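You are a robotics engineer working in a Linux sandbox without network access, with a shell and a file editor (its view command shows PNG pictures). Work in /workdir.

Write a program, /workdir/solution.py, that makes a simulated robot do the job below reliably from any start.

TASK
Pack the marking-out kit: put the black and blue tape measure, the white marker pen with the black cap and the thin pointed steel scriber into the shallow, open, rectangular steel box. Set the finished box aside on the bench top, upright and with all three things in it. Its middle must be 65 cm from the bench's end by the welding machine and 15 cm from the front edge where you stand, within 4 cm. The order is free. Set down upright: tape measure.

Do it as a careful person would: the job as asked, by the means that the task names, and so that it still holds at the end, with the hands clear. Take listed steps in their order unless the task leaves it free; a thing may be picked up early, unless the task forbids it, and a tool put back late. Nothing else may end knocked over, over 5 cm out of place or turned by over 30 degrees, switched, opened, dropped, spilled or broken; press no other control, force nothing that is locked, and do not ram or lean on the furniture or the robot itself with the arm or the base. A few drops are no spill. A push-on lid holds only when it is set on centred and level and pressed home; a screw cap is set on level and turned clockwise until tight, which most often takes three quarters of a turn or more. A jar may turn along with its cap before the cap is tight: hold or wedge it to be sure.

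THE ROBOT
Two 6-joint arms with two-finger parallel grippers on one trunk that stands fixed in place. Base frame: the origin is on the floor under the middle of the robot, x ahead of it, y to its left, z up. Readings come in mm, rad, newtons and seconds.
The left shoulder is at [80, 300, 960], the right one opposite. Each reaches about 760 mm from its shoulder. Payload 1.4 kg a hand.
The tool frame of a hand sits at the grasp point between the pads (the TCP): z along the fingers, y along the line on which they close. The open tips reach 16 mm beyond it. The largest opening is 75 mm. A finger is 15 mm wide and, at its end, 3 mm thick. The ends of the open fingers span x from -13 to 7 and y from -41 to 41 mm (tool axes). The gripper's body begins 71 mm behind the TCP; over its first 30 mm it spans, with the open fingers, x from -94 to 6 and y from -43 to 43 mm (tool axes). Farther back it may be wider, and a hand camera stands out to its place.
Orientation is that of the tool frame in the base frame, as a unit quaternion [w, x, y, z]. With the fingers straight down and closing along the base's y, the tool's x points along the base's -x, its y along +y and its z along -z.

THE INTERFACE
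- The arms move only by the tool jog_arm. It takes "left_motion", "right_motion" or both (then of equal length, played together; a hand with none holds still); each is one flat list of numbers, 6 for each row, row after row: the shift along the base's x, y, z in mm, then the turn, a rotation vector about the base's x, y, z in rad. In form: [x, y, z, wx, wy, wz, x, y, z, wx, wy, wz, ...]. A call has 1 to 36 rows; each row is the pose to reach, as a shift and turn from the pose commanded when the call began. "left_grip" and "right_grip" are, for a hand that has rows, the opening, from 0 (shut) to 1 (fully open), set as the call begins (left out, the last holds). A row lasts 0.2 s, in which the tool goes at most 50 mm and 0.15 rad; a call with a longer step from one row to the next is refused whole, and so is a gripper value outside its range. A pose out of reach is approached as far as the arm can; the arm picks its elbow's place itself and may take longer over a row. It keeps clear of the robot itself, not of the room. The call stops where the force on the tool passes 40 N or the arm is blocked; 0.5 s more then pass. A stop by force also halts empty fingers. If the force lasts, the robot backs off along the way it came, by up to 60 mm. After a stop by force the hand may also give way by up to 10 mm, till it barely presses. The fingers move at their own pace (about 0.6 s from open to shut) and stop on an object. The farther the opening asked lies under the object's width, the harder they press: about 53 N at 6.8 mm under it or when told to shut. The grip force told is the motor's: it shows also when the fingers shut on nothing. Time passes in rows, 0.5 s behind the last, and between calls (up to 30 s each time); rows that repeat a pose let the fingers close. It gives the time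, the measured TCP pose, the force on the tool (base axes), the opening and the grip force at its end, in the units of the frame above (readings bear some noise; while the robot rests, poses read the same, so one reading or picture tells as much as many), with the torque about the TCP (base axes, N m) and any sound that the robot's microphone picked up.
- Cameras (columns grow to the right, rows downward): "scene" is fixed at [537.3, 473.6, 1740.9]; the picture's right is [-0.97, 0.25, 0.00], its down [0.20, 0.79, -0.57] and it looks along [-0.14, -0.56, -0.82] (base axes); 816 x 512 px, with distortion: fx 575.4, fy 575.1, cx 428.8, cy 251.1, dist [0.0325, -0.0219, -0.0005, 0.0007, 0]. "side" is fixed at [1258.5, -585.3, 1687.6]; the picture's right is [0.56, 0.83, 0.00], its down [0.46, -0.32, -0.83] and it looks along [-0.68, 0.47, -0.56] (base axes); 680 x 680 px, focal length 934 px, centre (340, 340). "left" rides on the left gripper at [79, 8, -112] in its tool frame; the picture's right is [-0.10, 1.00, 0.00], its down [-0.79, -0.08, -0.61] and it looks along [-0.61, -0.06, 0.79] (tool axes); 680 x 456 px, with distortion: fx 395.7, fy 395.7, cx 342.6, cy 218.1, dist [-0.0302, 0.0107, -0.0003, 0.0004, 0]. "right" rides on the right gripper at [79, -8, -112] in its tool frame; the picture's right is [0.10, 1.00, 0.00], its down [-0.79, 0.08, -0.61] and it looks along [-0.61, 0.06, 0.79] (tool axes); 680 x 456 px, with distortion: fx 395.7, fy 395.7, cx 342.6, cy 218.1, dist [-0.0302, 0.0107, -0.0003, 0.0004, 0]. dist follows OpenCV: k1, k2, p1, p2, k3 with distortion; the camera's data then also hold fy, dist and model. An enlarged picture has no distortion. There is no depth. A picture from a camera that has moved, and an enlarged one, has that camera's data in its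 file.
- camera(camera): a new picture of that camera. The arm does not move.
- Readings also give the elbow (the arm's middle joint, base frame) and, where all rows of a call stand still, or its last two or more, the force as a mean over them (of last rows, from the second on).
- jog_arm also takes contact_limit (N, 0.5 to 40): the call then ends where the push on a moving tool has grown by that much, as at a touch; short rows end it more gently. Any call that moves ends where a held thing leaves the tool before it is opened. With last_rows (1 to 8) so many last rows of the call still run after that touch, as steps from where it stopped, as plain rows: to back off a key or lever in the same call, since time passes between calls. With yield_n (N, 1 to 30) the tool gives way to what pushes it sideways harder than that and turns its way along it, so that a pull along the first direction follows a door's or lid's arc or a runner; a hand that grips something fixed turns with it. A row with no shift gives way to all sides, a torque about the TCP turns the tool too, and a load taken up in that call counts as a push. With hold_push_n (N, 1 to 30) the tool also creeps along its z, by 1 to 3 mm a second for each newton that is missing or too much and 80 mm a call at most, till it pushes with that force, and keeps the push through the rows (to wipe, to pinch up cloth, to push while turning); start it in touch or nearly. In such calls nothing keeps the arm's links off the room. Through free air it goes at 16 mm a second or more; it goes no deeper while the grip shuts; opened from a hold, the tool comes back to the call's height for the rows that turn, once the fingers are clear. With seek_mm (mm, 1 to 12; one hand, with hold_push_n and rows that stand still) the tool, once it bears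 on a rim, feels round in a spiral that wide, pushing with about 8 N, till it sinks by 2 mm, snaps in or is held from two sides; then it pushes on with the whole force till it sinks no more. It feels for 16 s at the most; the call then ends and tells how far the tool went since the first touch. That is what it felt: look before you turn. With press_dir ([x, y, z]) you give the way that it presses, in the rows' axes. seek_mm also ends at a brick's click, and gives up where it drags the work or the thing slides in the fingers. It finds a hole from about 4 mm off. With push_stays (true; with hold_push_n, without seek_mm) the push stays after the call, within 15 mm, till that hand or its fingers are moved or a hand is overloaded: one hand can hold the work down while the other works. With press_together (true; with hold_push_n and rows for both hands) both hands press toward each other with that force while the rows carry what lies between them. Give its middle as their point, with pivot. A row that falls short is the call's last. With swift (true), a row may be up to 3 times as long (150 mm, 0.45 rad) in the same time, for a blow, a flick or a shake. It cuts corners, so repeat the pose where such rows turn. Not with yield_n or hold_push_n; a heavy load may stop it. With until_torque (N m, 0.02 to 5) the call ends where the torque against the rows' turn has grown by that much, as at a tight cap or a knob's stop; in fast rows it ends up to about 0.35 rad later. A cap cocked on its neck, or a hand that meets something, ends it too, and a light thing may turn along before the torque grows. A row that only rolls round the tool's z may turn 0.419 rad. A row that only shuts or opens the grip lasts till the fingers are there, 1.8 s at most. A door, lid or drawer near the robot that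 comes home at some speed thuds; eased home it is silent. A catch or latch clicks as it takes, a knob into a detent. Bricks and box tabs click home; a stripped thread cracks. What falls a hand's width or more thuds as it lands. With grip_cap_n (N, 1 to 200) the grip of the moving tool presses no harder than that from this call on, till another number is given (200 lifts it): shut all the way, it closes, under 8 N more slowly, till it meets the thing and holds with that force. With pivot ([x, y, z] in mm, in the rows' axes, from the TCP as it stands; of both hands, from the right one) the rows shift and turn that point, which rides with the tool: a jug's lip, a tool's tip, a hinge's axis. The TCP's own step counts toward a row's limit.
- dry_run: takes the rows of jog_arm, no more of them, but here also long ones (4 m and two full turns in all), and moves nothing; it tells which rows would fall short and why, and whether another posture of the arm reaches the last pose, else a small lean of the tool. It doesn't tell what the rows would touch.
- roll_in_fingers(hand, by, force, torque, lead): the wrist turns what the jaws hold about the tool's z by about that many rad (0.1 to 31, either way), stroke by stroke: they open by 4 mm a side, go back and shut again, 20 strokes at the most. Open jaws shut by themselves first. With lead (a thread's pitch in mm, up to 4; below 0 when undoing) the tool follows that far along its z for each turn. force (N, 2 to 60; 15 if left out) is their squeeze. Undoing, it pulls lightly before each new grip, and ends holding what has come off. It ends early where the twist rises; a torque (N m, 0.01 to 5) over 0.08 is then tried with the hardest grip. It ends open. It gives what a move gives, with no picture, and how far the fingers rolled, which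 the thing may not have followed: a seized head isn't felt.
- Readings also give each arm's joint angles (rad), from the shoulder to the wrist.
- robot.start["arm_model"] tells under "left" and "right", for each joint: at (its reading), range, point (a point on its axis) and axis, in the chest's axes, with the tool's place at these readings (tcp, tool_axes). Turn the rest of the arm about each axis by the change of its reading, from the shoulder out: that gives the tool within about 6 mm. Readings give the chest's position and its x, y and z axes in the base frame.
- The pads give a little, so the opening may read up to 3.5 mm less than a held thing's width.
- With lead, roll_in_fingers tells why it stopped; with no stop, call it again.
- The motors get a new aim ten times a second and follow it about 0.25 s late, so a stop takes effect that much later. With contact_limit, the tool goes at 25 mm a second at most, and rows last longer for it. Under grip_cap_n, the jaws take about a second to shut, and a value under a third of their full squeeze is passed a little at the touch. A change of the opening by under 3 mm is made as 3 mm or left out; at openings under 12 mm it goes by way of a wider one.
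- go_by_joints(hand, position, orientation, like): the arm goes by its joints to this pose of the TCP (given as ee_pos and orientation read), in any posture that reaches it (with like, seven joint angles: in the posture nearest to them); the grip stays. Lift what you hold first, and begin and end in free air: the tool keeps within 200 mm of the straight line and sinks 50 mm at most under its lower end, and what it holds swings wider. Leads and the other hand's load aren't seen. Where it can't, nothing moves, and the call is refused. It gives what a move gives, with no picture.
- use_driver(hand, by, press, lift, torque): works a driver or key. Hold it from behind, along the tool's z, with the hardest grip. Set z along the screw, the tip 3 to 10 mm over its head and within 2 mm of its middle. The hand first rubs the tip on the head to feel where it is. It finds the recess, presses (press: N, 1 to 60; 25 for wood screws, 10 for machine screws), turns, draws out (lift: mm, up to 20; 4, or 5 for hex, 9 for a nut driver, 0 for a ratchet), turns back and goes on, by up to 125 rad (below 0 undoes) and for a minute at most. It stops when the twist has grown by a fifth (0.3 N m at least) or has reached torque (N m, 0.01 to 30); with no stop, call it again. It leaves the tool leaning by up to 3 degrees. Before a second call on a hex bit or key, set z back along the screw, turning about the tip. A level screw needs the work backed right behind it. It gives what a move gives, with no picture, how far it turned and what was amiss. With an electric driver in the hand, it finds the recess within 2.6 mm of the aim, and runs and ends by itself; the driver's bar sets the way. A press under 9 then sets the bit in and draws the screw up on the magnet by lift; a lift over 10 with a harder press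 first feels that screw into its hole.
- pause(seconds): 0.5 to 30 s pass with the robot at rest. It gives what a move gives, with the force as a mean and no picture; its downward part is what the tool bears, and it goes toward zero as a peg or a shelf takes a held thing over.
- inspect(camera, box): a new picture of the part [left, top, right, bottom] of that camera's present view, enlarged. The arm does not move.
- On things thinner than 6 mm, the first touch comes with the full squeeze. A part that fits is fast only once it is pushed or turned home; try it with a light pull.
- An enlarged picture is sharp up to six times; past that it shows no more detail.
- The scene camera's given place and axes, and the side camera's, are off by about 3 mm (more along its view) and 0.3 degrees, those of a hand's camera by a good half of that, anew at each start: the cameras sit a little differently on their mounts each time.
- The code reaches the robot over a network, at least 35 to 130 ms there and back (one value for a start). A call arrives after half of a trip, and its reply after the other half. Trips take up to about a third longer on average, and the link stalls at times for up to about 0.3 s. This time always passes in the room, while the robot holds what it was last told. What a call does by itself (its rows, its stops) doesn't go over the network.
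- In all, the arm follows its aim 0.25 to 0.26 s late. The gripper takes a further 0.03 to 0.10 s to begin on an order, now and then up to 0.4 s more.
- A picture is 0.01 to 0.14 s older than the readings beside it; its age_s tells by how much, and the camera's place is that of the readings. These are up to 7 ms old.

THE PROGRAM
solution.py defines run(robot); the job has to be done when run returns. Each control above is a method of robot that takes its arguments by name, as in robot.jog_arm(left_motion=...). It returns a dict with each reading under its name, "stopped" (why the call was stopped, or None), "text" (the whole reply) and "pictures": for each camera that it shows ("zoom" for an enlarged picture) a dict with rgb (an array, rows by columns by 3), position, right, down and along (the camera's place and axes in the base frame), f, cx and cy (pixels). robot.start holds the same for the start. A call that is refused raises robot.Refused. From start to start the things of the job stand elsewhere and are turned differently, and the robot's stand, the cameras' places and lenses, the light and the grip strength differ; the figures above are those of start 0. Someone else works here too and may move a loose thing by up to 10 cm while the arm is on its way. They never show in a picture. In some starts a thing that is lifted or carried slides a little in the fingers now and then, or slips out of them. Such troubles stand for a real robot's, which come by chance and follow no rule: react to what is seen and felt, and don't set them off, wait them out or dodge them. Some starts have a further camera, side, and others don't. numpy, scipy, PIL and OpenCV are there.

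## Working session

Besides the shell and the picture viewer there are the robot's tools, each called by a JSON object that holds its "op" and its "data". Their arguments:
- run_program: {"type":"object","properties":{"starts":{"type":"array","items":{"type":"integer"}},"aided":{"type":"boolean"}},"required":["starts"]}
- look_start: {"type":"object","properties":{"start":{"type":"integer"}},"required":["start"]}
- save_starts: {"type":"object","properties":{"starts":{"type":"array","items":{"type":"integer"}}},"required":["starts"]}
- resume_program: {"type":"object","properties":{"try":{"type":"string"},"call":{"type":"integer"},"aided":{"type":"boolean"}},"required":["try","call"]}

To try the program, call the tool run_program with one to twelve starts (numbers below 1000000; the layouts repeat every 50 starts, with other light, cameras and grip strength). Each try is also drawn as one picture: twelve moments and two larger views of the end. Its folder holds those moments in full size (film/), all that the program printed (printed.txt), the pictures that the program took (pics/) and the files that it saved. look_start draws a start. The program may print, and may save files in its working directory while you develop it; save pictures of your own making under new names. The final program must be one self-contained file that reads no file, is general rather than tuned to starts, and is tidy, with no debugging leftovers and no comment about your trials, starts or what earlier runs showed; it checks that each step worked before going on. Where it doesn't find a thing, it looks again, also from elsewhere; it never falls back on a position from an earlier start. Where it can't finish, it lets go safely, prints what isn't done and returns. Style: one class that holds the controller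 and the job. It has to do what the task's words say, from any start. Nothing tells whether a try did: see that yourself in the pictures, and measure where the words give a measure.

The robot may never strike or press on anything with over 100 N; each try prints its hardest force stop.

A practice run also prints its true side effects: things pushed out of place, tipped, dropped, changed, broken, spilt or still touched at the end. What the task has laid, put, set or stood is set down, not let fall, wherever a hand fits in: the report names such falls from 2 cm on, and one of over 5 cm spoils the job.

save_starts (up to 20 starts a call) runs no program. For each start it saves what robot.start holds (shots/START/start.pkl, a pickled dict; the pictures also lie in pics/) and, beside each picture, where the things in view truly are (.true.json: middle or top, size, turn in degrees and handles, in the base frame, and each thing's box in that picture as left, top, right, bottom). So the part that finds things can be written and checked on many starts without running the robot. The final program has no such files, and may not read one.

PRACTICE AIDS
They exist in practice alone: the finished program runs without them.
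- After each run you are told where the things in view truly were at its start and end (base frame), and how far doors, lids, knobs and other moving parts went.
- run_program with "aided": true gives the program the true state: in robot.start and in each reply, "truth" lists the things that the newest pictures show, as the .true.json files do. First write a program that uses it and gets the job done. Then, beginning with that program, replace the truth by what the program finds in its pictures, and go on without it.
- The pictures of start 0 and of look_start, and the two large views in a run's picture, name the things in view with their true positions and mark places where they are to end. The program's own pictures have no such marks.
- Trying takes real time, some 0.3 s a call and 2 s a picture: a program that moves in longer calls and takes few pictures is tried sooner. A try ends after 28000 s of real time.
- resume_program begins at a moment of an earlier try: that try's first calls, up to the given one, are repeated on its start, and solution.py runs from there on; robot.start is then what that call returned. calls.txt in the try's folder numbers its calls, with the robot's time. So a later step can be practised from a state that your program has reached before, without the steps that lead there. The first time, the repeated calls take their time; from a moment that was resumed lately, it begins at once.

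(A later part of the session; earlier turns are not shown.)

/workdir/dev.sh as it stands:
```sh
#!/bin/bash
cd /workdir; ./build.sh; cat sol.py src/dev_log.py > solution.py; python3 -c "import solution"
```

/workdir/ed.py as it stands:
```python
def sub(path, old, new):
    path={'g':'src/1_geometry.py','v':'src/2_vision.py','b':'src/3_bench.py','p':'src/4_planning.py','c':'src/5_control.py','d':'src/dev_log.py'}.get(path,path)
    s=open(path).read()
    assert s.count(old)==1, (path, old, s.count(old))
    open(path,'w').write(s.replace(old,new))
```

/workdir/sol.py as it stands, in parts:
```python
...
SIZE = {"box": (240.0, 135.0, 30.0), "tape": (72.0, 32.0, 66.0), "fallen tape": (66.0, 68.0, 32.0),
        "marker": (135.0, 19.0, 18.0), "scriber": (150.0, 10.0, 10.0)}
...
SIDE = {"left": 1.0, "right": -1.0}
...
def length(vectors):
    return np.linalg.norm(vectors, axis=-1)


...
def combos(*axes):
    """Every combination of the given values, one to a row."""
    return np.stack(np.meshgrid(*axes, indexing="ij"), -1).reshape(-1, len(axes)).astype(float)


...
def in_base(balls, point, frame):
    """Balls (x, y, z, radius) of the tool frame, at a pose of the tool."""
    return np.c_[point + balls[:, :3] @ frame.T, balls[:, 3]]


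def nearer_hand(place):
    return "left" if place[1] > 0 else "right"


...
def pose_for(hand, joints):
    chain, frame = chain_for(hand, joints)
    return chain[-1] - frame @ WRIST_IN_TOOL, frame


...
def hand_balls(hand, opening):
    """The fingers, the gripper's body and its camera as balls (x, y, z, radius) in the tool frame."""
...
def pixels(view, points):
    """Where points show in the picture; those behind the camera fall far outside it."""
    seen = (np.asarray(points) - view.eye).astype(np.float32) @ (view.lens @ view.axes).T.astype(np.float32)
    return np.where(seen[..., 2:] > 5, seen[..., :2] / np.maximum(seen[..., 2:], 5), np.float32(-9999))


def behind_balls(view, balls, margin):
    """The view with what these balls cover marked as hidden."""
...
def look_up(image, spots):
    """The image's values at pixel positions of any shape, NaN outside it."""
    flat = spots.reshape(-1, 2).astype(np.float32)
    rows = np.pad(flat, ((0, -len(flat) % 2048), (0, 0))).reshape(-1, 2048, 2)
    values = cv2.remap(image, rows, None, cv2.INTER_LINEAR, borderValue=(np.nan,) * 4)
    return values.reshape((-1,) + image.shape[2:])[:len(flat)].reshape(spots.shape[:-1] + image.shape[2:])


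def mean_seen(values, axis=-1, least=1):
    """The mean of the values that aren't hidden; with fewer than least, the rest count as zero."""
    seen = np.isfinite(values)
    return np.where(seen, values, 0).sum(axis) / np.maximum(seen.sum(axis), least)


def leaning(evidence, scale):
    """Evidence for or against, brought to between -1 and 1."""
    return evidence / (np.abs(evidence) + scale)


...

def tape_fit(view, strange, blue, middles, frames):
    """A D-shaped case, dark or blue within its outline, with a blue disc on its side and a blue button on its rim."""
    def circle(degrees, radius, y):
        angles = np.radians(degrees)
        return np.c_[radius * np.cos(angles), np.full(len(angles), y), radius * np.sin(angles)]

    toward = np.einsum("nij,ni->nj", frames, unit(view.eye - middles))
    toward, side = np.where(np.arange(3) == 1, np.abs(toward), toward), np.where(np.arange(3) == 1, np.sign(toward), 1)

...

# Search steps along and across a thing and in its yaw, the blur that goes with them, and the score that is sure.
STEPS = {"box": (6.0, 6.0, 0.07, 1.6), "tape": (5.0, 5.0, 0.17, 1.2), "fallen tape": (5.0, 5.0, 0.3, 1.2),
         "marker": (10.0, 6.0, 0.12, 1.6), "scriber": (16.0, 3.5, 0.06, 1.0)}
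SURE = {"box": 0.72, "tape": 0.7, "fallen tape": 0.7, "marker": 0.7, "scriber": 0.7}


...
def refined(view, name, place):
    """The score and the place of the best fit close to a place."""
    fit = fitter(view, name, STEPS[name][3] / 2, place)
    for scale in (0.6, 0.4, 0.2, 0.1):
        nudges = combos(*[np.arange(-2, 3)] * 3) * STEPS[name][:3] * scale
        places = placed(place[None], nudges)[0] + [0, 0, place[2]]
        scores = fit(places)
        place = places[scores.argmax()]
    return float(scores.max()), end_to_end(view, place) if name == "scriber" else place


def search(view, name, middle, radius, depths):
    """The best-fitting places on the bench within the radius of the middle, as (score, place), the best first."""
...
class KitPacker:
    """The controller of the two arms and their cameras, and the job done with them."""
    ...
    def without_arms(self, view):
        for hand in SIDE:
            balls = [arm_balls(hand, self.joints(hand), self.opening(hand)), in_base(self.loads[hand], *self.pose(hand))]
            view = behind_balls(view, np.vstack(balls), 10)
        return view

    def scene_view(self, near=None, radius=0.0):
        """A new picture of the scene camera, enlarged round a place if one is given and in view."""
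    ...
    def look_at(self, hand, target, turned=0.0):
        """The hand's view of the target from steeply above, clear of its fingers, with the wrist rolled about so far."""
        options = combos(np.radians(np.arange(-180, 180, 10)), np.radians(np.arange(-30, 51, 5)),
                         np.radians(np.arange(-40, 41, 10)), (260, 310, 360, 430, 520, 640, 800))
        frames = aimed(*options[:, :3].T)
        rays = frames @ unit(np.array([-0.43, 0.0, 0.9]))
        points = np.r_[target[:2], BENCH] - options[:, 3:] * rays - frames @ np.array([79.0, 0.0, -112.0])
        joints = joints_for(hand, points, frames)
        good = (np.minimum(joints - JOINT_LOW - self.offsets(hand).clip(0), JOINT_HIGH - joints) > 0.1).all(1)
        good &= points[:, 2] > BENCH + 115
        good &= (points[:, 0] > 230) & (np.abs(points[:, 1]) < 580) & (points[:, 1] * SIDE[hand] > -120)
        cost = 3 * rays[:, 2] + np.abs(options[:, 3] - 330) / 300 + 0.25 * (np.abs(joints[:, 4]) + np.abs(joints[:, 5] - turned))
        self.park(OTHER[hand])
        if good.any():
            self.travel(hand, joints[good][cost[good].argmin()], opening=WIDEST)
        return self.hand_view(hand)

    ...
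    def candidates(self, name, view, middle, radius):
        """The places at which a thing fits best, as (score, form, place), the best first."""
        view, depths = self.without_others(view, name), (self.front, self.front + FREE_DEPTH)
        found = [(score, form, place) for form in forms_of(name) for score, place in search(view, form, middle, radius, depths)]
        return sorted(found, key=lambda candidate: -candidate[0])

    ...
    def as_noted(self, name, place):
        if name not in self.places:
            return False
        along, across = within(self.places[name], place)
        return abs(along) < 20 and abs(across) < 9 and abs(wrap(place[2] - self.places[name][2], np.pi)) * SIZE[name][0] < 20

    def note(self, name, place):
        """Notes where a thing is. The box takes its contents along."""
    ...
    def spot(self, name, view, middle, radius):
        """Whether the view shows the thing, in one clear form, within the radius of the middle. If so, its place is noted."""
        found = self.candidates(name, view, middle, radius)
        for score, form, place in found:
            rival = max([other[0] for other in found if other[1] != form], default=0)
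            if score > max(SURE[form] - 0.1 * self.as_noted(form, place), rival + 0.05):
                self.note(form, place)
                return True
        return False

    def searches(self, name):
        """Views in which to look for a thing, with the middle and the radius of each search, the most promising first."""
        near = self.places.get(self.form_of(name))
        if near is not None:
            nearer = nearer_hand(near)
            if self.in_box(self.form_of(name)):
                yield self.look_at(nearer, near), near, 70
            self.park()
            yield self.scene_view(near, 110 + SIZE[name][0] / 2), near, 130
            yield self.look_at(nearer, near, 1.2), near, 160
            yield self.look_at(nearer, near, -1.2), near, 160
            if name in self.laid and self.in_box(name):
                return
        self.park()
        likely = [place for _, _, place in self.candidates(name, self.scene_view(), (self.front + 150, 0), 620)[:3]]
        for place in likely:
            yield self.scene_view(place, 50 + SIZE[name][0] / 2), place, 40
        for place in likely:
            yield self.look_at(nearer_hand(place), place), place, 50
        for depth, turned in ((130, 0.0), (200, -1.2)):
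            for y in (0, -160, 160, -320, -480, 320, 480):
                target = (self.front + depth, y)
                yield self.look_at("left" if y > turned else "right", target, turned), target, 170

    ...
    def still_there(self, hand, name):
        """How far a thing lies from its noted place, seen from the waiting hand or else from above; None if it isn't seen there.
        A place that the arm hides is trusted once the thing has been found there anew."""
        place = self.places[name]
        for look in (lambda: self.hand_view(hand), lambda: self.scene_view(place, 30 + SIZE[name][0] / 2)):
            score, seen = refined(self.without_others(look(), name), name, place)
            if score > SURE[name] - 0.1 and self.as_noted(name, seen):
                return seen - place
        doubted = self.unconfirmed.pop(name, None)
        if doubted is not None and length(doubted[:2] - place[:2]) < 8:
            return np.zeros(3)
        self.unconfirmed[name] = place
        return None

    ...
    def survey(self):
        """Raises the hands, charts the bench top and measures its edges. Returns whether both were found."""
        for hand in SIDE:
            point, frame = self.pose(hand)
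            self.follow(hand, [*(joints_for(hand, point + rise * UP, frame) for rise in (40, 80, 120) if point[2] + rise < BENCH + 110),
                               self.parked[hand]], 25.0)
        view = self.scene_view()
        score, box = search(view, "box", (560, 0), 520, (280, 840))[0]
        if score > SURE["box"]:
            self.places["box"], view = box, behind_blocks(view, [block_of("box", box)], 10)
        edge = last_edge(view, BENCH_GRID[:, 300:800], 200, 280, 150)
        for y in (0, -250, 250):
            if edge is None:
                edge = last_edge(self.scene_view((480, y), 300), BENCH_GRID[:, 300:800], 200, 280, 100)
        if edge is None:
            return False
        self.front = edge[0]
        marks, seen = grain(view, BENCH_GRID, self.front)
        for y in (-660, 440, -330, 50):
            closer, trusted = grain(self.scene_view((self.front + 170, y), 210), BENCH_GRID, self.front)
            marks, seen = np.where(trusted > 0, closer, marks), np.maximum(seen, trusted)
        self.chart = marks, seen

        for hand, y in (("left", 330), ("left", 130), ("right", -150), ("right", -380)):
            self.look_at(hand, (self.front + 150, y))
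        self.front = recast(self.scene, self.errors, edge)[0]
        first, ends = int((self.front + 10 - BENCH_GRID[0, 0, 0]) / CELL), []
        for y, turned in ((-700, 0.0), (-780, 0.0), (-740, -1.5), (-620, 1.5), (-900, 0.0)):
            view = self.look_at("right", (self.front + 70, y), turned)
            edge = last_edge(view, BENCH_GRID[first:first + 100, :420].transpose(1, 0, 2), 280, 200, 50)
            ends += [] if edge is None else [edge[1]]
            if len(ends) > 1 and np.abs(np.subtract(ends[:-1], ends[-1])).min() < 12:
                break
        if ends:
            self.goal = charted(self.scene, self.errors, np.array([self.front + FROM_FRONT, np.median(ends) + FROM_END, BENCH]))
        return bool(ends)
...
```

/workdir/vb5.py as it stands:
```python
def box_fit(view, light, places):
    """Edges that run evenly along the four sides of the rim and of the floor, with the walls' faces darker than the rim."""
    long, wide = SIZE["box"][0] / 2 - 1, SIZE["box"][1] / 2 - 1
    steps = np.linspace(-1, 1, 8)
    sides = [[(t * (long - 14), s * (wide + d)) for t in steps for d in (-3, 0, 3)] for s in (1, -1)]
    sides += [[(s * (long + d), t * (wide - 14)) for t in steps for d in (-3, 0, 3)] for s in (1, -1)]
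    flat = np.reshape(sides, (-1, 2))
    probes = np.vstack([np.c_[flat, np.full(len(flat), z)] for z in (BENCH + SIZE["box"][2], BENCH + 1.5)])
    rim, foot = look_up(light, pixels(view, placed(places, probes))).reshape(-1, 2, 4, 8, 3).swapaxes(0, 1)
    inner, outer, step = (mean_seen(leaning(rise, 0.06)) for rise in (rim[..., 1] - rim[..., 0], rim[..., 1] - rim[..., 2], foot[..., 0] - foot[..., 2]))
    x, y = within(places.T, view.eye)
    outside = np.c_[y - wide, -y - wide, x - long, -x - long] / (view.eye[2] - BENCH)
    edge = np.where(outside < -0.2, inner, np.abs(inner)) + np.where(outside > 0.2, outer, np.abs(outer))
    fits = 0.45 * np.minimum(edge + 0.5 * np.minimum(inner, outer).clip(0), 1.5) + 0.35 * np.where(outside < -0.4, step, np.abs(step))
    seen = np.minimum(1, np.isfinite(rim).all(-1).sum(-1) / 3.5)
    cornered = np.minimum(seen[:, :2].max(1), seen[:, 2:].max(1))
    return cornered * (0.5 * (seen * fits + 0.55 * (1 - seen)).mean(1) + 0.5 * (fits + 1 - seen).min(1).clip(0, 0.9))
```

View /workdir/v/a.png

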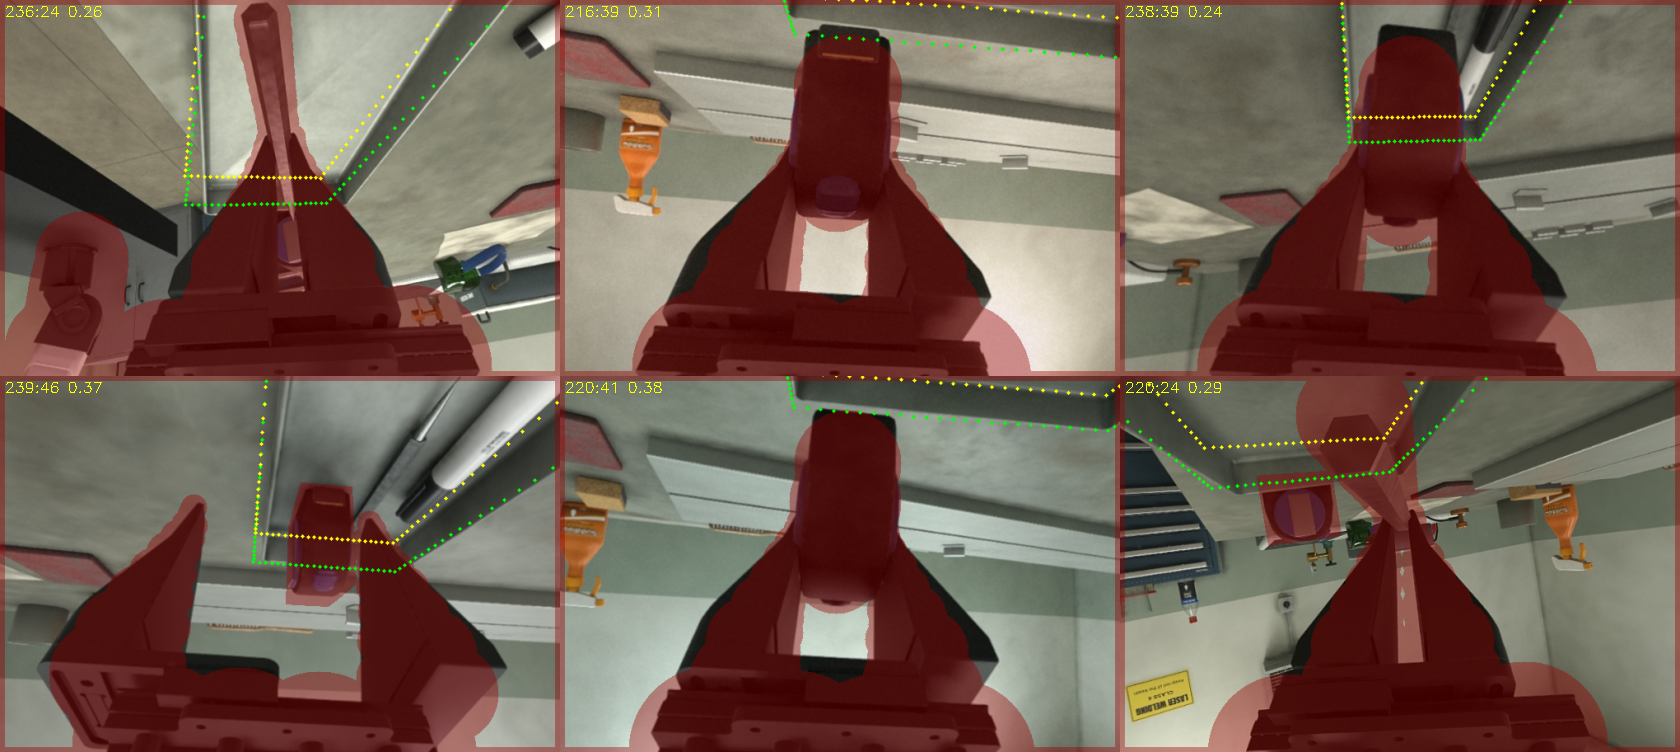

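```bash
cd /workdir; python3 - <<'E'
from ed import sub
import re
s=open('src/2_vision.py').read()
a=s.index('def box_fit'); b=s.index('def tape_fit')
new=open('vb5.py').read().replace('''    inner, outer, step = (mean_seen(leaning(rise, 0.06)) for rise in (rim[..., 1] - rim[..., 0], rim[..., 1] - rim[..., 2], foot[..., 0] - foot[..., 2]))
''','''    rises = np.array([rim[..., 1] - rim[..., 0], rim[..., 1] - rim[..., 2], foot[..., 0] - foot[..., 2]])
    inner, outer, step = mean_seen(leaning(rises, 0.06))
''')
open('src/2_vision.py','w').write(s[:a]+new+'\n\n'+s[b:])
sub('v','''    for scale in (0.6, 0.4, 0.2, 0.1):
        nudges = combos(*[np.arange(-2, 3)] * 3) * STEPS[name][:3] * scale
''','''    for scale, count in ((0.35, 4), (0.3, 2), (0.2, 2), (0.1, 2)):
        nudges = combos(*[np.arange(-count, count + 1)] * 3) * STEPS[name][:3] * scale
''')
sub('v','''# Search steps along and across a thing and in its yaw, the blur that goes with them, and the score that is sure.
''','''# Search steps along and across a thing and in its yaw, and the blur that goes with them.
''')
sub('v','''SURE = {"box": 0.72, "tape": 0.7, "fallen tape": 0.7, "marker": 0.7, "scriber": 0.7}
''','''SURE, EXPECTED = 0.7, 0.1  # the score that a fit needs, and what it counts for that a thing was there before
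''')
sub('c','''        found = self.candidates(name, view, middle, radius)
        for score, form, place in found:
            rival = max([other[0] for other in found if other[1] != form], default=0)
            if score > max(SURE[form] - 0.1 * self.as_noted(form, place), rival + 0.05):
                self.note(form, place)
                return True
        return False
''','''        (score, form, place), *others = self.candidates(name, view, middle, radius)
        rivals = [other[0] for other in others if other[1] != form or name == "box" and length(other[2][:2] - place[:2]) > 30]
        clear = score > max(SURE, max(rivals, default=0) + 0.05)
        if clear:
            self.note(form, place)
        return clear
''')
sub('c','''        found = [(score, form, place) for form in forms_of(name) for score, place in search(view, form, middle, radius, depths)]
''','''        found = [(score + EXPECTED * self.as_noted(form, place), form, place)
                 for form in forms_of(name) for score, place in search(view, form, middle, radius, depths)]
''')
sub('c','score > SURE[name] - 0.1 and','score + EXPECTED > SURE and')
sub('c','score > SURE["box"]','score > SURE')
sub('c','''        likely = [place for _, _, place in self.candidates(name, self.scene_view(), (self.front + 150, 0), 620)[:3]]
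        for place in likely:
            yield self.scene_view(place, 50 + SIZE[name][0] / 2), place, 40
        for place in likely:
            yield self.look_at(nearer_hand(place), place), place, 50
''','''        likely = [(self.scene_view(place, 50 + SIZE[name][0] / 2), place, 40)
                  for _, _, place in self.candidates(name, self.scene_view(), (self.front + 150, -50), 560)[:3]]
        likely.sort(key=lambda where: -self.candidates(name, *where)[0][0])
        for _, place, _ in likely:
            yield self.look_at(nearer_hand(place), place), place, 50
        yield from likely
''')
sub('c','''(np.abs(points[:, 1]) < 580) & (points[:, 1] * SIDE[hand] > -120)''','''(points[:, 1] > -740) & (points[:, 1] < 580) & (points[:, 1] * SIDE[hand] > -120)''')
sub('c','''        for hand, y in (("left", 330), ("left", 130), ("right", -150), ("right", -380)):
            self.look_at(hand, (self.front + 150, y))
''','''        for hand in SIDE:
            for y, turned in ((150, 0.0), (370, 0.0), (260, 1.2), (260, -1.2), (40, 0.0)):
                if self.calibrated[hand] < 2:
                    self.look_at(hand, (self.front + 150, y * SIDE[hand]), turned)
''')
sub('c','((-700, 0.0), (-780, 0.0), (-740, -1.5), (-620, 1.5), (-900, 0.0))','((-680, 0.0), (-790, 0.0), (-880, 0.0), (-780, -1.5), (-780, 1.5), (-950, 0.0))')
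E
grep -n "SURE" src/*.py | cut -c1-140; ./dev.sh; cat > l1.py <<'E'
from sol import *
for front in (310,360,460,510):
    j=KitPacker.__new__(KitPacker); j.errors=np.zeros(18); j.park=lambda *a:None; j.hand_view=lambda h:None
    for y,t in ((-680, 0.0), (-790, 0.0), (-880, 0.0), (-780, -1.5), (-780, 1.5)):
        def tr(h,q,opening):
            p,f=pose_for(h,q); e=p+f@np.array([79,-8,-112.]); A=np.array([[.1,1,0],[-.79,.08,-.61],[-.61,.06,.79]])@f.T
            v=SimpleNamespace(eye=e,axes=A,lens=np.array([[395,0,342],[0,395,218],[0,0,1.]]),hidden=np.zeros((456,680),np.uint8)); v=behind_balls(v,in_base(hand_balls(h,75)[:-4],p,f),2.5); vis=[]
            for end in(-750,-800,-850,-900):
                u=pixels(v,combos(np.arange(front+10,front+210,2),[end],[900])); vis.append(int(2*np.nansum(look_up(1-v.hidden.astype(np.float32),u))))
            print(front,y,t,'tcp',p.round(),'eye',e.round(),'q',q.round(1),vis)
        j.travel=tr; j.look_at('right',(front+70,y),t)
E
python3 l1.py
```

```text
src/2_vision.py:222:SURE, EXPECTED = 0.7, 0.1  # the score that a fit needs, and what it counts for that a thing was there before
src/5_control.py:244:        clear = score > max(SURE, max(rivals, default=0) + 0.05)
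src/5_control.py:283:            if score + EXPECTED > SURE and self.as_noted(name, seen):
src/5_control.py:311:        if score > SURE:
310 -680 0.0 tcp [ 359. -650. 1072.] eye [ 336. -667. 1207.] q [-0.6  0.4  1.1  1.3 -0.4 -1.9] [200, 68, 0, 0]
310 -790 0.0 tcp [ 348. -735. 1065.] eye [ 303. -729. 1194.] q [-0.8  0.7  0.6  1.4 -0.4 -1.7] [200, 144, 200, 154]
310 -880 0.0 tcp [ 344. -736. 1070.] eye [ 292. -672. 1180.] q [-0.7  0.7  0.9  1.1 -0.7 -1.2] [154, 200, 200, 200]
310 -780 -1.5 tcp [ 338. -737. 1066.] eye [ 286. -740. 1193.] q [-0.8  0.7  0.7  1.4 -0.3 -1.7] [194, 139, 198, 136]
310 -780 1.5 tcp [ 339. -731. 1065.] eye [ 344. -672. 1189.] q [-1.2  0.8  0.6  1.4  0.4  1.6] [150, 180, 200, 144]
360 -680 0.0 tcp [ 414. -635. 1070.] eye [ 395. -642. 1206.] q [-0.5  0.6  0.8  1.4 -0.5 -1.8] [200, 82, 0, 0]
360 -790 0.0 tcp [ 399. -735. 1065.] eye [ 413. -678. 1189.] q [-1.1  0.8  0.6  1.3  0.3  1.9] [144, 164, 182, 148]
360 -880 0.0 tcp [ 404. -737. 1073.] eye [ 423. -641. 1169.] q [-1.   0.4  1.2  0.7  0.1  1.9] [122, 112, 162, 182]
360 -780 -1.5 tcp [ 397. -719. 1062.] eye [ 357. -710. 1193.] q [-0.7  0.7  0.7  1.3 -0.5 -1.7] [165, 160, 200, 130]
360 -780 1.5 tcp [ 399. -725. 1065.] eye [ 413. -668. 1189.] q [-1.1  0.7  0.7  1.2  0.3  1.9] [148, 168, 186, 140]
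460 -680 0.0 tcp [ 469. -647. 1062.] eye [ 452. -594. 1188.] q [-0.9  0.8  0.7  1.3  0.5  1.7] [200, 146, 109, 116]
460 -790 0.0 tcp [ 480. -715. 1052.] eye [ 477. -637. 1164.] q [-0.9  0.8  0.7  1.   0.3  1.8] [144, 176, 200, 200]
460 -880 0.0 tcp [ 470. -699. 1127.] eye [ 473. -602. 1223.] q [-0.9  0.6  0.7  1.   0.1  1.8] [128, 157, 188, 200]
460 -780 -1.5 tcp [ 455. -730. 1052.] eye [ 390. -732. 1172.] q [-0.7  0.7  0.8  1.  -0.3 -1.9] [161, 200, 200, 98]
460 -780 1.5 tcp [ 494. -699. 1053.] eye [ 503. -618. 1163.] q [-0.9  0.8  0.7  1.1  0.2  1.9] [148, 178, 200, 188]
510 -680 0.0 tcp [ 519. -616. 1053.] eye [ 499. -537. 1163.] q [-0.8  0.7  0.8  1.1  0.3  1.7] [200, 163, 134, 91]
510 -790 0.0 tcp [ 503. -707. 1035.] eye [ 471. -614. 1131.] q [-0.9  0.8  0.7  0.9  0.4  1.5] [156, 200, 200, 200]
510 -880 0.0 tcp [ 473. -719. 1124.] eye [ 452. -627. 1223.] q [-1.   0.7  0.6  1.   0.3  1.8] [120, 160, 200, 200]
510 -780 -1.5 tcp [ 487. -714. 1035.] eye [ 398. -701. 1139.] q [-0.6  0.8  0.8  0.9 -0.3 -1.5] [200, 177, 196, 136]
510 -780 1.5 tcp [ 503. -697. 1035.] eye [ 471. -604. 1131.] q [-0.9  0.8  0.8  0.8  0.4  1.5] [168, 200, 200, 200]
```

{"op": "run_program", "data": {"starts": [229,237,230,240,242,243,244,245,246,247,248,249], "aided": true}}

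```text
start 229: the program ran to its end; ended at 416 s after 185 calls; force stops 0; side effects: none; picture: runs/022_start229/film.png
truly, at the start (base frame, mm): tape measure middle [484.0, -396.0, 933.0], turned 103.0 degrees; steel tray top [459.0, -61.0, 903.0], turned -156.0 degrees; scriber middle [434.0, 114.0, 905.0], turned -156.0 degrees; steel tray middle [459.0, -61.0, 915.0], turned -156.0 degrees; marker pen middle [583.0, 145.0, 909.0], turned 116.0 degrees; front strip on the welding bench top [500.0, -170.0, 900.0], turned -90.0 degrees
truly, at the end (base frame, mm): tape measure middle [584.0, -276.0, 937.0], turned -155.0 degrees; steel tray top [521.0, -273.0, 903.0], turned -155.0 degrees; scriber middle [533.0, -264.0, 908.0], turned -154.0 degrees; steel tray middle [521.0, -273.0, 915.0], turned -155.0 degrees; marker pen middle [496.0, -235.0, 913.0], turned -155.0 degrees; front strip on the welding bench top [500.0, -170.0, 900.0], turned -90.0 degrees
The kit is packed and set aside.

start 237: the program ran to its end; ended at 474 s after 198 calls; force stops 0; side effects: none; picture: runs/022_start237/film.png
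truly, at the start (base frame, mm): tape measure middle [448.0, -236.0, 933.0], turned 158.0 degrees; steel tray top [417.0, -78.0, 903.0], turned 1.0 degrees; scriber middle [514.0, 191.0, 905.0], turned 175.0 degrees; steel tray middle [417.0, -78.0, 915.0], turned 1.0 degrees; marker pen middle [581.0, 83.0, 909.0], turned -38.0 degrees; front strip on the welding bench top [450.0, -170.0, 900.0], turned -90.0 degrees
truly, at the end (base frame, mm): tape measure middle [541.0, -260.0, 937.0], turned -87.0 degrees; steel tray top [462.0, -257.0, 903.0], turned 2.0 degrees; scriber middle [419.0, -235.0, 908.0], turned -164.0 degrees; steel tray middle [462.0, -257.0, 915.0], turned 2.0 degrees; marker pen middle [434.0, -297.0, 912.0], turned 2.0 degrees; front strip on the welding bench top [450.0, -170.0, 900.0], turned -90.0 degrees
The kit is packed and set aside.

start 230: the program ran to its end; ended at 405 s after 181 calls; force stops 0; side effects: none; picture: runs/022_start230/film.png
truly, at the start (base frame, mm): tape measure middle [555.0, -243.0, 933.0], turned 26.0 degrees; steel tray top [482.0, -70.0, 903.0], turned 172.0 degrees; scriber middle [424.0, 198.0, 905.0], turned -81.0 degrees; steel tray middle [482.0, -70.0, 915.0], turned 172.0 degrees; marker pen middle [601.0, 179.0, 909.0], turned -59.0 degrees; front strip on the welding bench top [500.0, -120.0, 900.0], turned -90.0 degrees
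truly, at the end (base frame, mm): tape measure middle [423.0, -178.0, 937.0], turned 82.0 degrees; steel tray top [510.0, -184.0, 903.0], turned 172.0 degrees; scriber middle [537.0, -169.0, 908.0], turned -23.0 degrees; steel tray middle [510.0, -184.0, 915.0], turned 172.0 degrees; marker pen middle [535.0, -205.0, 913.0], turned -23.0 degrees; front strip on the welding bench top [500.0, -120.0, 900.0], turned -90.0 degrees
The kit is packed and set aside.

start 240: the program ran to its end; ended at 517 s after 232 calls; force stops 0; side effects: none; picture: runs/022_start240/film.png
truly, at the start (base frame, mm): tape measure middle [484.0, -215.0, 933.0], turned -114.0 degrees; steel tray top [450.0, -20.0, 903.0], turned -90.0 degrees; scriber middle [501.0, 208.0, 905.0], turned -77.0 degrees; steel tray middle [450.0, -20.0, 915.0], turned -90.0 degrees; marker pen middle [588.0, 80.0, 909.0], turned -119.0 degrees; front strip on the welding bench top [500.0, -120.0, 900.0], turned -90.0 degrees
truly, at the end (base frame, mm): tape measure middle [490.0, -281.0, 937.0], turned 179.0 degrees; steel tray top [498.0, -203.0, 903.0], turned -91.0 degrees; scriber middle [476.0, -172.0, 908.0], turned -104.0 degrees; steel tray middle [498.0, -203.0, 915.0], turned -91.0 degrees; marker pen middle [500.0, -224.0, 927.0], turned 169.0 degrees; front strip on the welding bench top [500.0, -120.0, 900.0], turned -90.0 degrees
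The kit is packed and set aside.

start 242: the program ran to its end; ended at 387 s after 172 calls; force stops 0; side effects: none; picture: runs/022_start242/film.png
truly, at the start (base frame, mm): tape measure middle [458.0, -337.0, 933.0], turned 5.0 degrees; steel tray top [540.0, -95.0, 903.0], turned -15.0 degrees; scriber middle [423.0, 252.0, 905.0], turned -151.0 degrees; steel tray middle [540.0, -95.0, 915.0], turned -15.0 degrees; marker pen middle [626.0, 69.0, 909.0], turned 24.0 degrees; front strip on the welding bench top [500.0, -120.0, 900.0], turned -90.0 degrees
truly, at the end (base frame, mm): tape measure middle [431.0, -198.0, 937.0], turned 76.0 degrees; steel tray top [508.0, -206.0, 903.0], turned -13.0 degrees; scriber middle [541.0, -197.0, 908.0], turned 151.0 degrees; steel tray middle [508.0, -206.0, 915.0], turned -13.0 degrees; marker pen middle [530.0, -247.0, 913.0], turned -21.0 degrees; front strip on the welding bench top [500.0, -120.0, 900.0], turned -90.0 degrees
The kit is packed and set aside.

start 243: the program ran to its end; ended at 426 s after 177 calls; force stops 0; side effects: none; picture: runs/022_start243/film.png
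truly, at the start (base frame, mm): tape measure middle [563.0, -265.0, 933.0], turned 13.0 degrees; steel tray top [467.0, -47.0, 903.0], turned -79.0 degrees; scriber middle [495.0, 233.0, 905.0], turned -178.0 degrees; steel tray middle [467.0, -47.0, 915.0], turned -79.0 degrees; marker pen middle [630.0, 78.0, 909.0], turned 73.0 degrees; front strip on the welding bench top [500.0, -120.0, 900.0], turned -90.0 degrees
truly, at the end (base frame, mm): tape measure middle [515.0, -286.0, 937.0], turned 12.0 degrees; steel tray top [506.0, -205.0, 903.0], turned -78.0 degrees; scriber middle [524.0, -176.0, 908.0], turned 116.0 degrees; steel tray middle [506.0, -205.0, 915.0], turned -78.0 degrees; marker pen middle [472.0, -175.0, 913.0], turned 113.0 degrees; front strip on the welding bench top [500.0, -120.0, 900.0], turned -90.0 degrees
The kit is packed and set aside.

start 244: the program ran to its end; ended at 410 s after 171 calls; force stops 0; side effects: none; picture: runs/022_start244/film.png
truly, at the start (base frame, mm): tape measure middle [526.0, -339.0, 933.0], turned -54.0 degrees; steel tray top [447.0, -108.0, 903.0], turned -93.0 degrees; scriber middle [453.0, 86.0, 905.0], turned -180.0 degrees; steel tray middle [447.0, -108.0, 915.0], turned -93.0 degrees; marker pen middle [597.0, 132.0, 909.0], turned 120.0 degrees; front strip on the welding bench top [500.0, -120.0, 900.0], turned -90.0 degrees
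truly, at the end (base frame, mm): tape measure middle [503.0, -285.0, 937.0], turned -1.0 degrees; steel tray top [504.0, -202.0, 903.0], turned -92.0 degrees; scriber middle [533.0, -171.0, 908.0], turned 103.0 degrees; steel tray middle [504.0, -202.0, 915.0], turned -92.0 degrees; marker pen middle [487.0, -174.0, 913.0], turned 95.0 degrees; front strip on the welding bench top [500.0, -120.0, 900.0], turned -90.0 degrees
The kit is packed and set aside.

start 245: the program ran to its end; ended at 414 s after 175 calls; force stops 0; side effects: none; picture: runs/022_start245/film.png
truly, at the start (base frame, mm): tape measure middle [499.0, -239.0, 933.0], turned -165.0 degrees; steel tray top [450.0, -20.0, 903.0], turned -90.0 degrees; scriber middle [488.0, 261.0, 905.0], turned 111.0 degrees; steel tray middle [450.0, -20.0, 915.0], turned -90.0 degrees; marker pen middle [610.0, 69.0, 909.0], turned -167.0 degrees; front strip on the welding bench top [500.0, -120.0, 900.0], turned -90.0 degrees
truly, at the end (base frame, mm): tape measure middle [520.0, -280.0, 937.0], turned -177.0 degrees; steel tray top [510.0, -203.0, 903.0], turned -89.0 degrees; scriber middle [478.0, -173.0, 908.0], turned 76.0 degrees; steel tray middle [510.0, -203.0, 915.0], turned -89.0 degrees; marker pen middle [523.0, -172.0, 913.0], turned 83.0 degrees; front strip on the welding bench top [500.0, -120.0, 900.0], turned -90.0 degrees
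The kit is packed and set aside.

start 246: the program ran to its end; ended at 506 s after 217 calls; force stops 0; side effects: none; picture: runs/022_start246/film.png
truly, at the start (base frame, mm): tape measure middle [556.0, -313.0, 933.0], turned 162.0 degrees; steel tray top [494.0, -90.0, 903.0], turned -157.0 degrees; scriber middle [449.0, 124.0, 905.0], turned -16.0 degrees; steel tray middle [494.0, -90.0, 915.0], turned -157.0 degrees; marker pen middle [576.0, 135.0, 909.0], turned -78.0 degrees; front strip on the welding bench top [500.0, -120.0, 900.0], turned -90.0 degrees
truly, at the end (base frame, mm): tape measure middle [436.0, -254.0, 937.0], turned -68.0 degrees; steel tray top [510.0, -210.0, 903.0], turned -158.0 degrees; scriber middle [549.0, -217.0, 908.0], turned 8.0 degrees; steel tray middle [510.0, -210.0, 915.0], turned -158.0 degrees; marker pen middle [521.0, -191.0, 912.0], turned 8.0 degrees; front strip on the welding bench top [500.0, -120.0, 900.0], turned -90.0 degrees
The kit is packed and set aside.

start 247: the program ran to its end; ended at 403 s after 184 calls; force stops 0; side effects: none; picture: runs/022_start247/film.png
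truly, at the start (base frame, mm): tape measure middle [429.0, -342.0, 933.0], turned -8.0 degrees; steel tray top [471.0, -41.0, 903.0], turned 16.0 degrees; scriber middle [440.0, 276.0, 905.0], turned -31.0 degrees; steel tray middle [471.0, -41.0, 915.0], turned 16.0 degrees; marker pen middle [619.0, 126.0, 909.0], turned -143.0 degrees; front strip on the welding bench top [500.0, -120.0, 900.0], turned -90.0 degrees; cotton rag middle [762.0, -582.0, 901.0], its own corners [[637.0, -484.0, 901.0], [663.0, -701.0, 901.0], [879.0, -677.0, 901.0], [856.0, -460.0, 901.0]], 100% lying open
truly, at the end (base frame, mm): tape measure middle [444.0, -240.0, 937.0], turned 93.0 degrees; steel tray top [513.0, -201.0, 903.0], turned 17.0 degrees; scriber middle [530.0, -180.0, 908.0], turned 3.0 degrees; steel tray middle [513.0, -201.0, 915.0], turned 17.0 degrees; marker pen middle [545.0, -224.0, 913.0], turned -168.0 degrees; front strip on the welding bench top [500.0, -120.0, 900.0], turned -90.0 degrees
The kit is packed and set aside.

start 248: the program ran to its end; ended at 434 s after 184 calls; force stops 0; side effects: none; picture: runs/022_start248/film.png
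truly, at the start (base frame, mm): tape measure middle [509.0, -264.0, 933.0], turned -152.0 degrees; steel tray top [502.0, -103.0, 903.0], turned 3.0 degrees; scriber middle [488.0, 212.0, 905.0], turned 142.0 degrees; steel tray middle [502.0, -103.0, 915.0], turned 3.0 degrees; marker pen middle [554.0, 70.0, 909.0], turned -156.0 degrees; front strip on the welding bench top [500.0, -120.0, 900.0], turned -90.0 degrees
truly, at the end (base frame, mm): tape measure middle [449.0, -239.0, 937.0], turned -175.0 degrees; steel tray top [509.0, -204.0, 903.0], turned 3.0 degrees; scriber middle [539.0, -182.0, 908.0], turned 166.0 degrees; steel tray middle [509.0, -204.0, 915.0], turned 3.0 degrees; marker pen middle [500.0, -191.0, 913.0], turned 169.0 degrees; front strip on the welding bench top [500.0, -120.0, 900.0], turned -90.0 degrees
Not done: the scriber isn't seen in the box.

start 249: the program ran to its end; ended at 434 s after 189 calls; force stops 0; side effects: none; picture: runs/022_start249/film.png
truly, at the start (base frame, mm): tape measure middle [490.0, -252.0, 933.0], turned 117.0 degrees; steel tray top [449.0, -8.0, 903.0], turned 79.0 degrees; scriber middle [501.0, 222.0, 905.0], turned -76.0 degrees; steel tray middle [449.0, -8.0, 915.0], turned 79.0 degrees; marker pen middle [606.0, 96.0, 909.0], turned -95.0 degrees; front strip on the welding bench top [500.0, -120.0, 900.0], turned -90.0 degrees
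truly, at the end (base frame, mm): tape measure middle [484.0, -284.0, 937.0], turned 168.0 degrees; steel tray top [506.0, -209.0, 903.0], turned 79.0 degrees; scriber middle [483.0, -175.0, 908.0], turned -116.0 degrees; steel tray middle [506.0, -209.0, 915.0], turned 79.0 degrees; marker pen middle [514.0, -189.0, 912.0], turned -100.0 degrees; front strip on the welding bench top [500.0, -120.0, 900.0], turned -90.0 degrees
The kit is packed and set aside.
```

```bash
cd /workdir; python3 sm.py '022*'; awk '/> pack marker/{c++} c>=1' runs/022_start240/log.txt | grep -v "scene_view\|hand_view\|> find\|find .* True\|calibrate" | cut -c1-150 | head -100
```

```text
022 229   S-4-1 M+2-0 T-1 B [-4, -29] cal 27/33 ['calls 185']
022 230   S-2-3 M-3-3 T-2 B [-2, 14] cal 24/32 ['calls 181']
022 237   S-0+1 M-1-1 T[slip][nodown] T+5 B[gone][noreach] B [-7, -9] cal 29/34 ['calls 198']
022 240   S+0[gone][nodown]+1 S[gone][noreach] M-1[gone][nodown][gone][nodown]~+18 T+1 B [-1, -5] cal 29/35 ['calls 232']
022 242   S-1-1(7) M-4-1 T+4 B [-1, -10] cal 22/32 ['calls 172']
022 243   S-2-2(7) M-5+2 T+1 B [-6, -13] cal 23/31 ['calls 177']
022 244   S+2+4 M+3+6 T-0 B [-5, -11] cal 25/30 ['calls 171']
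022 245   S-0+2 M-4-1(8) T+2 B [-5, -7] cal 25/29 ['calls 175']
022 246   S-1-0 M+2[slip]~ M+3+2 T[slip]~ T+8 B [2, -9] cal 27/33 ['calls 217']
022 247   S+0+8 M-5-4 T+4 B [0, -2] cal 25/30 ['calls 184']
022 248   S+0+1 M-1+1 T+3 B[lost scriber] [-2, -6] cal 28/30 ['calls 184']
022 249   S[gone][noreach] S-1+2 M-3+4 T+1 B [-4, -11] cal 29/29 ['calls 189']
 > pack marker call 100
     candidates box [455.9, -16.3, 1.6] 130 -> . 0.97 0.69 0.60 [455.6, -14.2, 1.6] err [6.0, 6.0, 1.0] z915
     candidates marker [593.3, 86.5, 4.2] 130 -> . 1.02 0.65 0.38 [591.9, 83.9, 4.2] err [4.0, 4.0, 0.0] z909
     candidates tape [490.8, -214.3, 1.1] 130 -> . 1.07 1.07 0.58 rival 0.53 [492.1, -213.7, 1.1] err [8.0, 1.0, -2.0] z933
   plan marker 903.00 [591.9, 83.9, 4.2] -> . cost 2.1 left pick 2.1 tilt 41 ahead 10 open 64 put [477.6, 16.2, 7.7]
   > carry marker . call 103
     > reach_for left marker [-0.49, 0.95, 0.75, 1.03, 0.63, -1.24] 64.00 call 103
       > still_there left marker call 106
         refined marker 0.84 [-4.89, -1.26, -0.69]
       still_there left marker -> [-4.89, -1.26, -0.01] 
       grip left 64.00 -> True F [1.2, 0.4, 0.4] open 63.7 call 108
       settle left -> True miss [-0.53, 0.56, -1.32]
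       settle left -> True miss [0.3, 0.48, -3.42]
     reach_for left marker 64.00 -> [-0.49, 0.93, 0.79, 1.01, 0.63, -1.24] 
     touch [1.15, -0.07, -1.1] F [0.4, -0.9, 6.1]
     grip left 0.00 -> True F [-4.5, 2.5, 1.0] open 15.4 call 118
     settle left -> True miss [0.53, -1.07, -0.5]
     > still_there left box call 121
       refined box 0.47 [-0.7, 7.5, 0.0]
       refined box 0.48 [-2.07, -2.13, 0.0]
     still_there left box -> None 
     set_down -> False 
     candidates box [455.6, -14.2, 1.6] 130 -> . 0.78 0.78 0.69 [476.3, -68.8, -0.0] err [26.0, -49.0, 90.0] z915
     plan marker 903.00 [591.9, 83.9, 4.2] 5.00 -> . cost 4.3 left pick 2.1 tilt 41 ahead 10 open 64 put [446.5, -38.6, 3.1]
     > still_there left box call 126
       refined box 0.32 [4.16, -6.33, 2.41]
       refined box 0.27 [-1.54, 1.47, -4.21]
     still_there left box -> None 
     set_down -> False 
     candidates box [455.6, -14.2, 1.6] 130 -> . 0.91 0.91 0.67 [473.8, -67.6, 3.2] err [24.0, -48.0, -90.0] z915
     plan marker 903.00 [591.9, 83.9, 4.2] 10.00 -> . cost 8.1 left pick 2.1 tilt 41 ahead 10 open 64 put [453.6, -45.3, 9.3]
     > still_there left box call 131
       refined box 0.22 [-1.5, -9.6, 1.4]
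       refined box 0.23 [-3.18, -3.44, 4.41]
     still_there left box -> [0.0, 0.0, 0.0] 
     settle left -> True miss [-0.89, 0.02, -0.24]
     settle left -> False miss [5.13, -4.45, 1.8]
     touch [2.3, -1.6, 17.7] F [-0.9, -1.3, 6.8]
     set_down -> True 
     grip left 30.00 -> True F [0.2, -0.3, 4.9] open 30.4 call 143
     settle left -> True miss [-2.21, 2.28, -2.83]
   carry marker -> None 
     candidates box [473.8, -67.6, 3.2] 130 -> . 0.85 0.63 0.59 [453.4, -12.8, 1.6] err [3.0, 7.0, 1.0] z915
     candidates marker [475.7, 7.5, 7.7] 70 -> . 0.79 0.60 0.41 [453.4, -41.1, 2.9] err [0.0, -1.0, -3.0] z928
 pack marker -> True 
 > pack tape call 149
     candidates box [453.4, -12.8, 1.6] 130 -> . 0.97 0.73 0.56 [453.1, -12.8, 1.6] err [3.0, 7.0, 1.0] z915
     candidates tape [492.1, -213.7, 1.1] 130 -> . 1.07 1.07 0.57 rival 0.53 [490.7, -212.3, 1.1] err [7.0, 3.0, -1.0] z933
   plan tape 903.00 [490.7, -212.3, 1.1] -> . cost 0.3 right pick 0.1 tilt 20 ahead 0 open 75 put [446.8, -92.9, 6.3]
   > carry tape . call 152
     > reach_for right tape [0.16, 0.56, 1.22, 1.15, 0.29, -0.94] 75.00 call 152
       > still_there right tape call 155
         refined tape 0.77 [0.7, 0.79, 6.82]
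       still_there right tape -> [0.7, 0.79, 0.12] 
       grip right 75.00 -> True F [-0.6, -0.6, 1.2] open 75.0 call 157
       settle right -> True miss [0.42, 0.31, 1.69]
       settle right -> True miss [0.6, 0.31, 0.34]
     reach_for right tape 75.00 -> [0.16, 0.57, 1.22, 1.15, 0.29, -0.94] 
     settle right -> True miss [0.23, 0.27, -1.12]
     grip right 0.00 -> True F [-4.7, -0.7, -0.3] open 31.7 call 165
     settle right -> True miss [-2.07, -1.06, -3.48]
     > still_there right box call 168
       refined box 0.81 [-1.49, -1.53, 0.4]
     still_there right box -> [-1.49, -1.53, 0.01] 
     settle right -> True miss [-0.35, -0.07, -1.49]
     settle right -> True miss [0.28, 0.51, -0.7]
     touch [-2.51, -1.6, 0.75] F [5.1, 3.3, 4.7]
     set_down -> True 
     grip right 43.00 -> True F [-0.3, 0.7, 0.2] open 42.8 call 176
     settle right -> True miss [4.6, 1.9, -7.3]
   carry tape -> None 
     candidates box [453.1, -12.8, 1.6] 130 -> . 0.99 0.71 0.54 [453.4, -12.2, 1.6] err [3.0, 8.0, 1.0] z915
     candidates tape [447.1, -92.3, 6.3] 70 -> . 0.89 0.62 0.60 rival 0.55 [448.9, -90.6, 0.0] err [6.0, 6.0, 2.0] z937
 pack tape -> True 
 > set_aside call 181
     candidates box [453.4, -12.2, 1.6] 130 -> . 0.99 0.73 0.55 [453.8, -15.8, 1.6] err [4.0, 4.0, 0.0] z915
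   > shift_box [506.9, -199.4] call 183
     > reach_for right box [0.78, 0.76, 0.99, 1.27, 0.12, -0.79] 32.00 call 183
       > still_there right box call 186
         refined box 0.80 [3.63, -3.87, 0.4]
       still_there right box -> [3.63, -3.87, 0.01] 
       grip right 32.00 -> True F [-0.7, -1.7, -0.8] open 32.2 call 188
       settle right -> True miss [0.17, 0.26, 4.43]
       settle right -> True miss [0.73, 0.7, 0.8]
     reach_for right box 32.00 -> [0.78, 0.77, 0.97, 1.28, 0.12, -0.79] 
     settle right -> True miss [-0.27, -0.13, 2.36]
     grip right 0.00 -> True F [0.1, 1.1, 4.9] open 2.8 call 207
     settle right 6.00 -> True miss [-2.06, 0.61, -0.19]
     grip right 32.00 -> True F [-2.3, 0.3, 2.2] open 32.0 call 215
     settle right -> True miss [1.75, -2.57, -2.08]
   shift_box [506.9, -199.4] -> True 
     candidates box [506.9, -199.4, 1.6] 130 -> . 0.93 0.93 0.82 [504.6, -199.0, 1.6] err [7.0, 4.0, 1.0] z915
 set_aside -> True 
 > pack scriber call 219
     candidates box [504.6, -199.0, 1.6] 130 -> . 0.94 0.91 0.39 [504.9, -198.4, 1.6] err [7.0, 5.0, 0.0] z915
     candidates scriber [480.9, -166.7, 4.4] 70 -> . 0.88 0.77 0.49 [481.8, -161.8, 4.5] err [6.0, 10.0, 1.0] z908
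 pack scriber -> True 
 > pack marker call 222
     candidates box [504.9, -198.4, 1.6] 130 -> . 0.92 0.90 0.43 [505.2, -198.4, 1.6] err [7.0, 5.0, 1.0] z915
     candidates marker [504.5, -226.7, 2.9] 70 -> . 0.75 0.50 0.41 [509.4, -216.8, 3.0] err [9.0, 7.0, 2.0] z927
```

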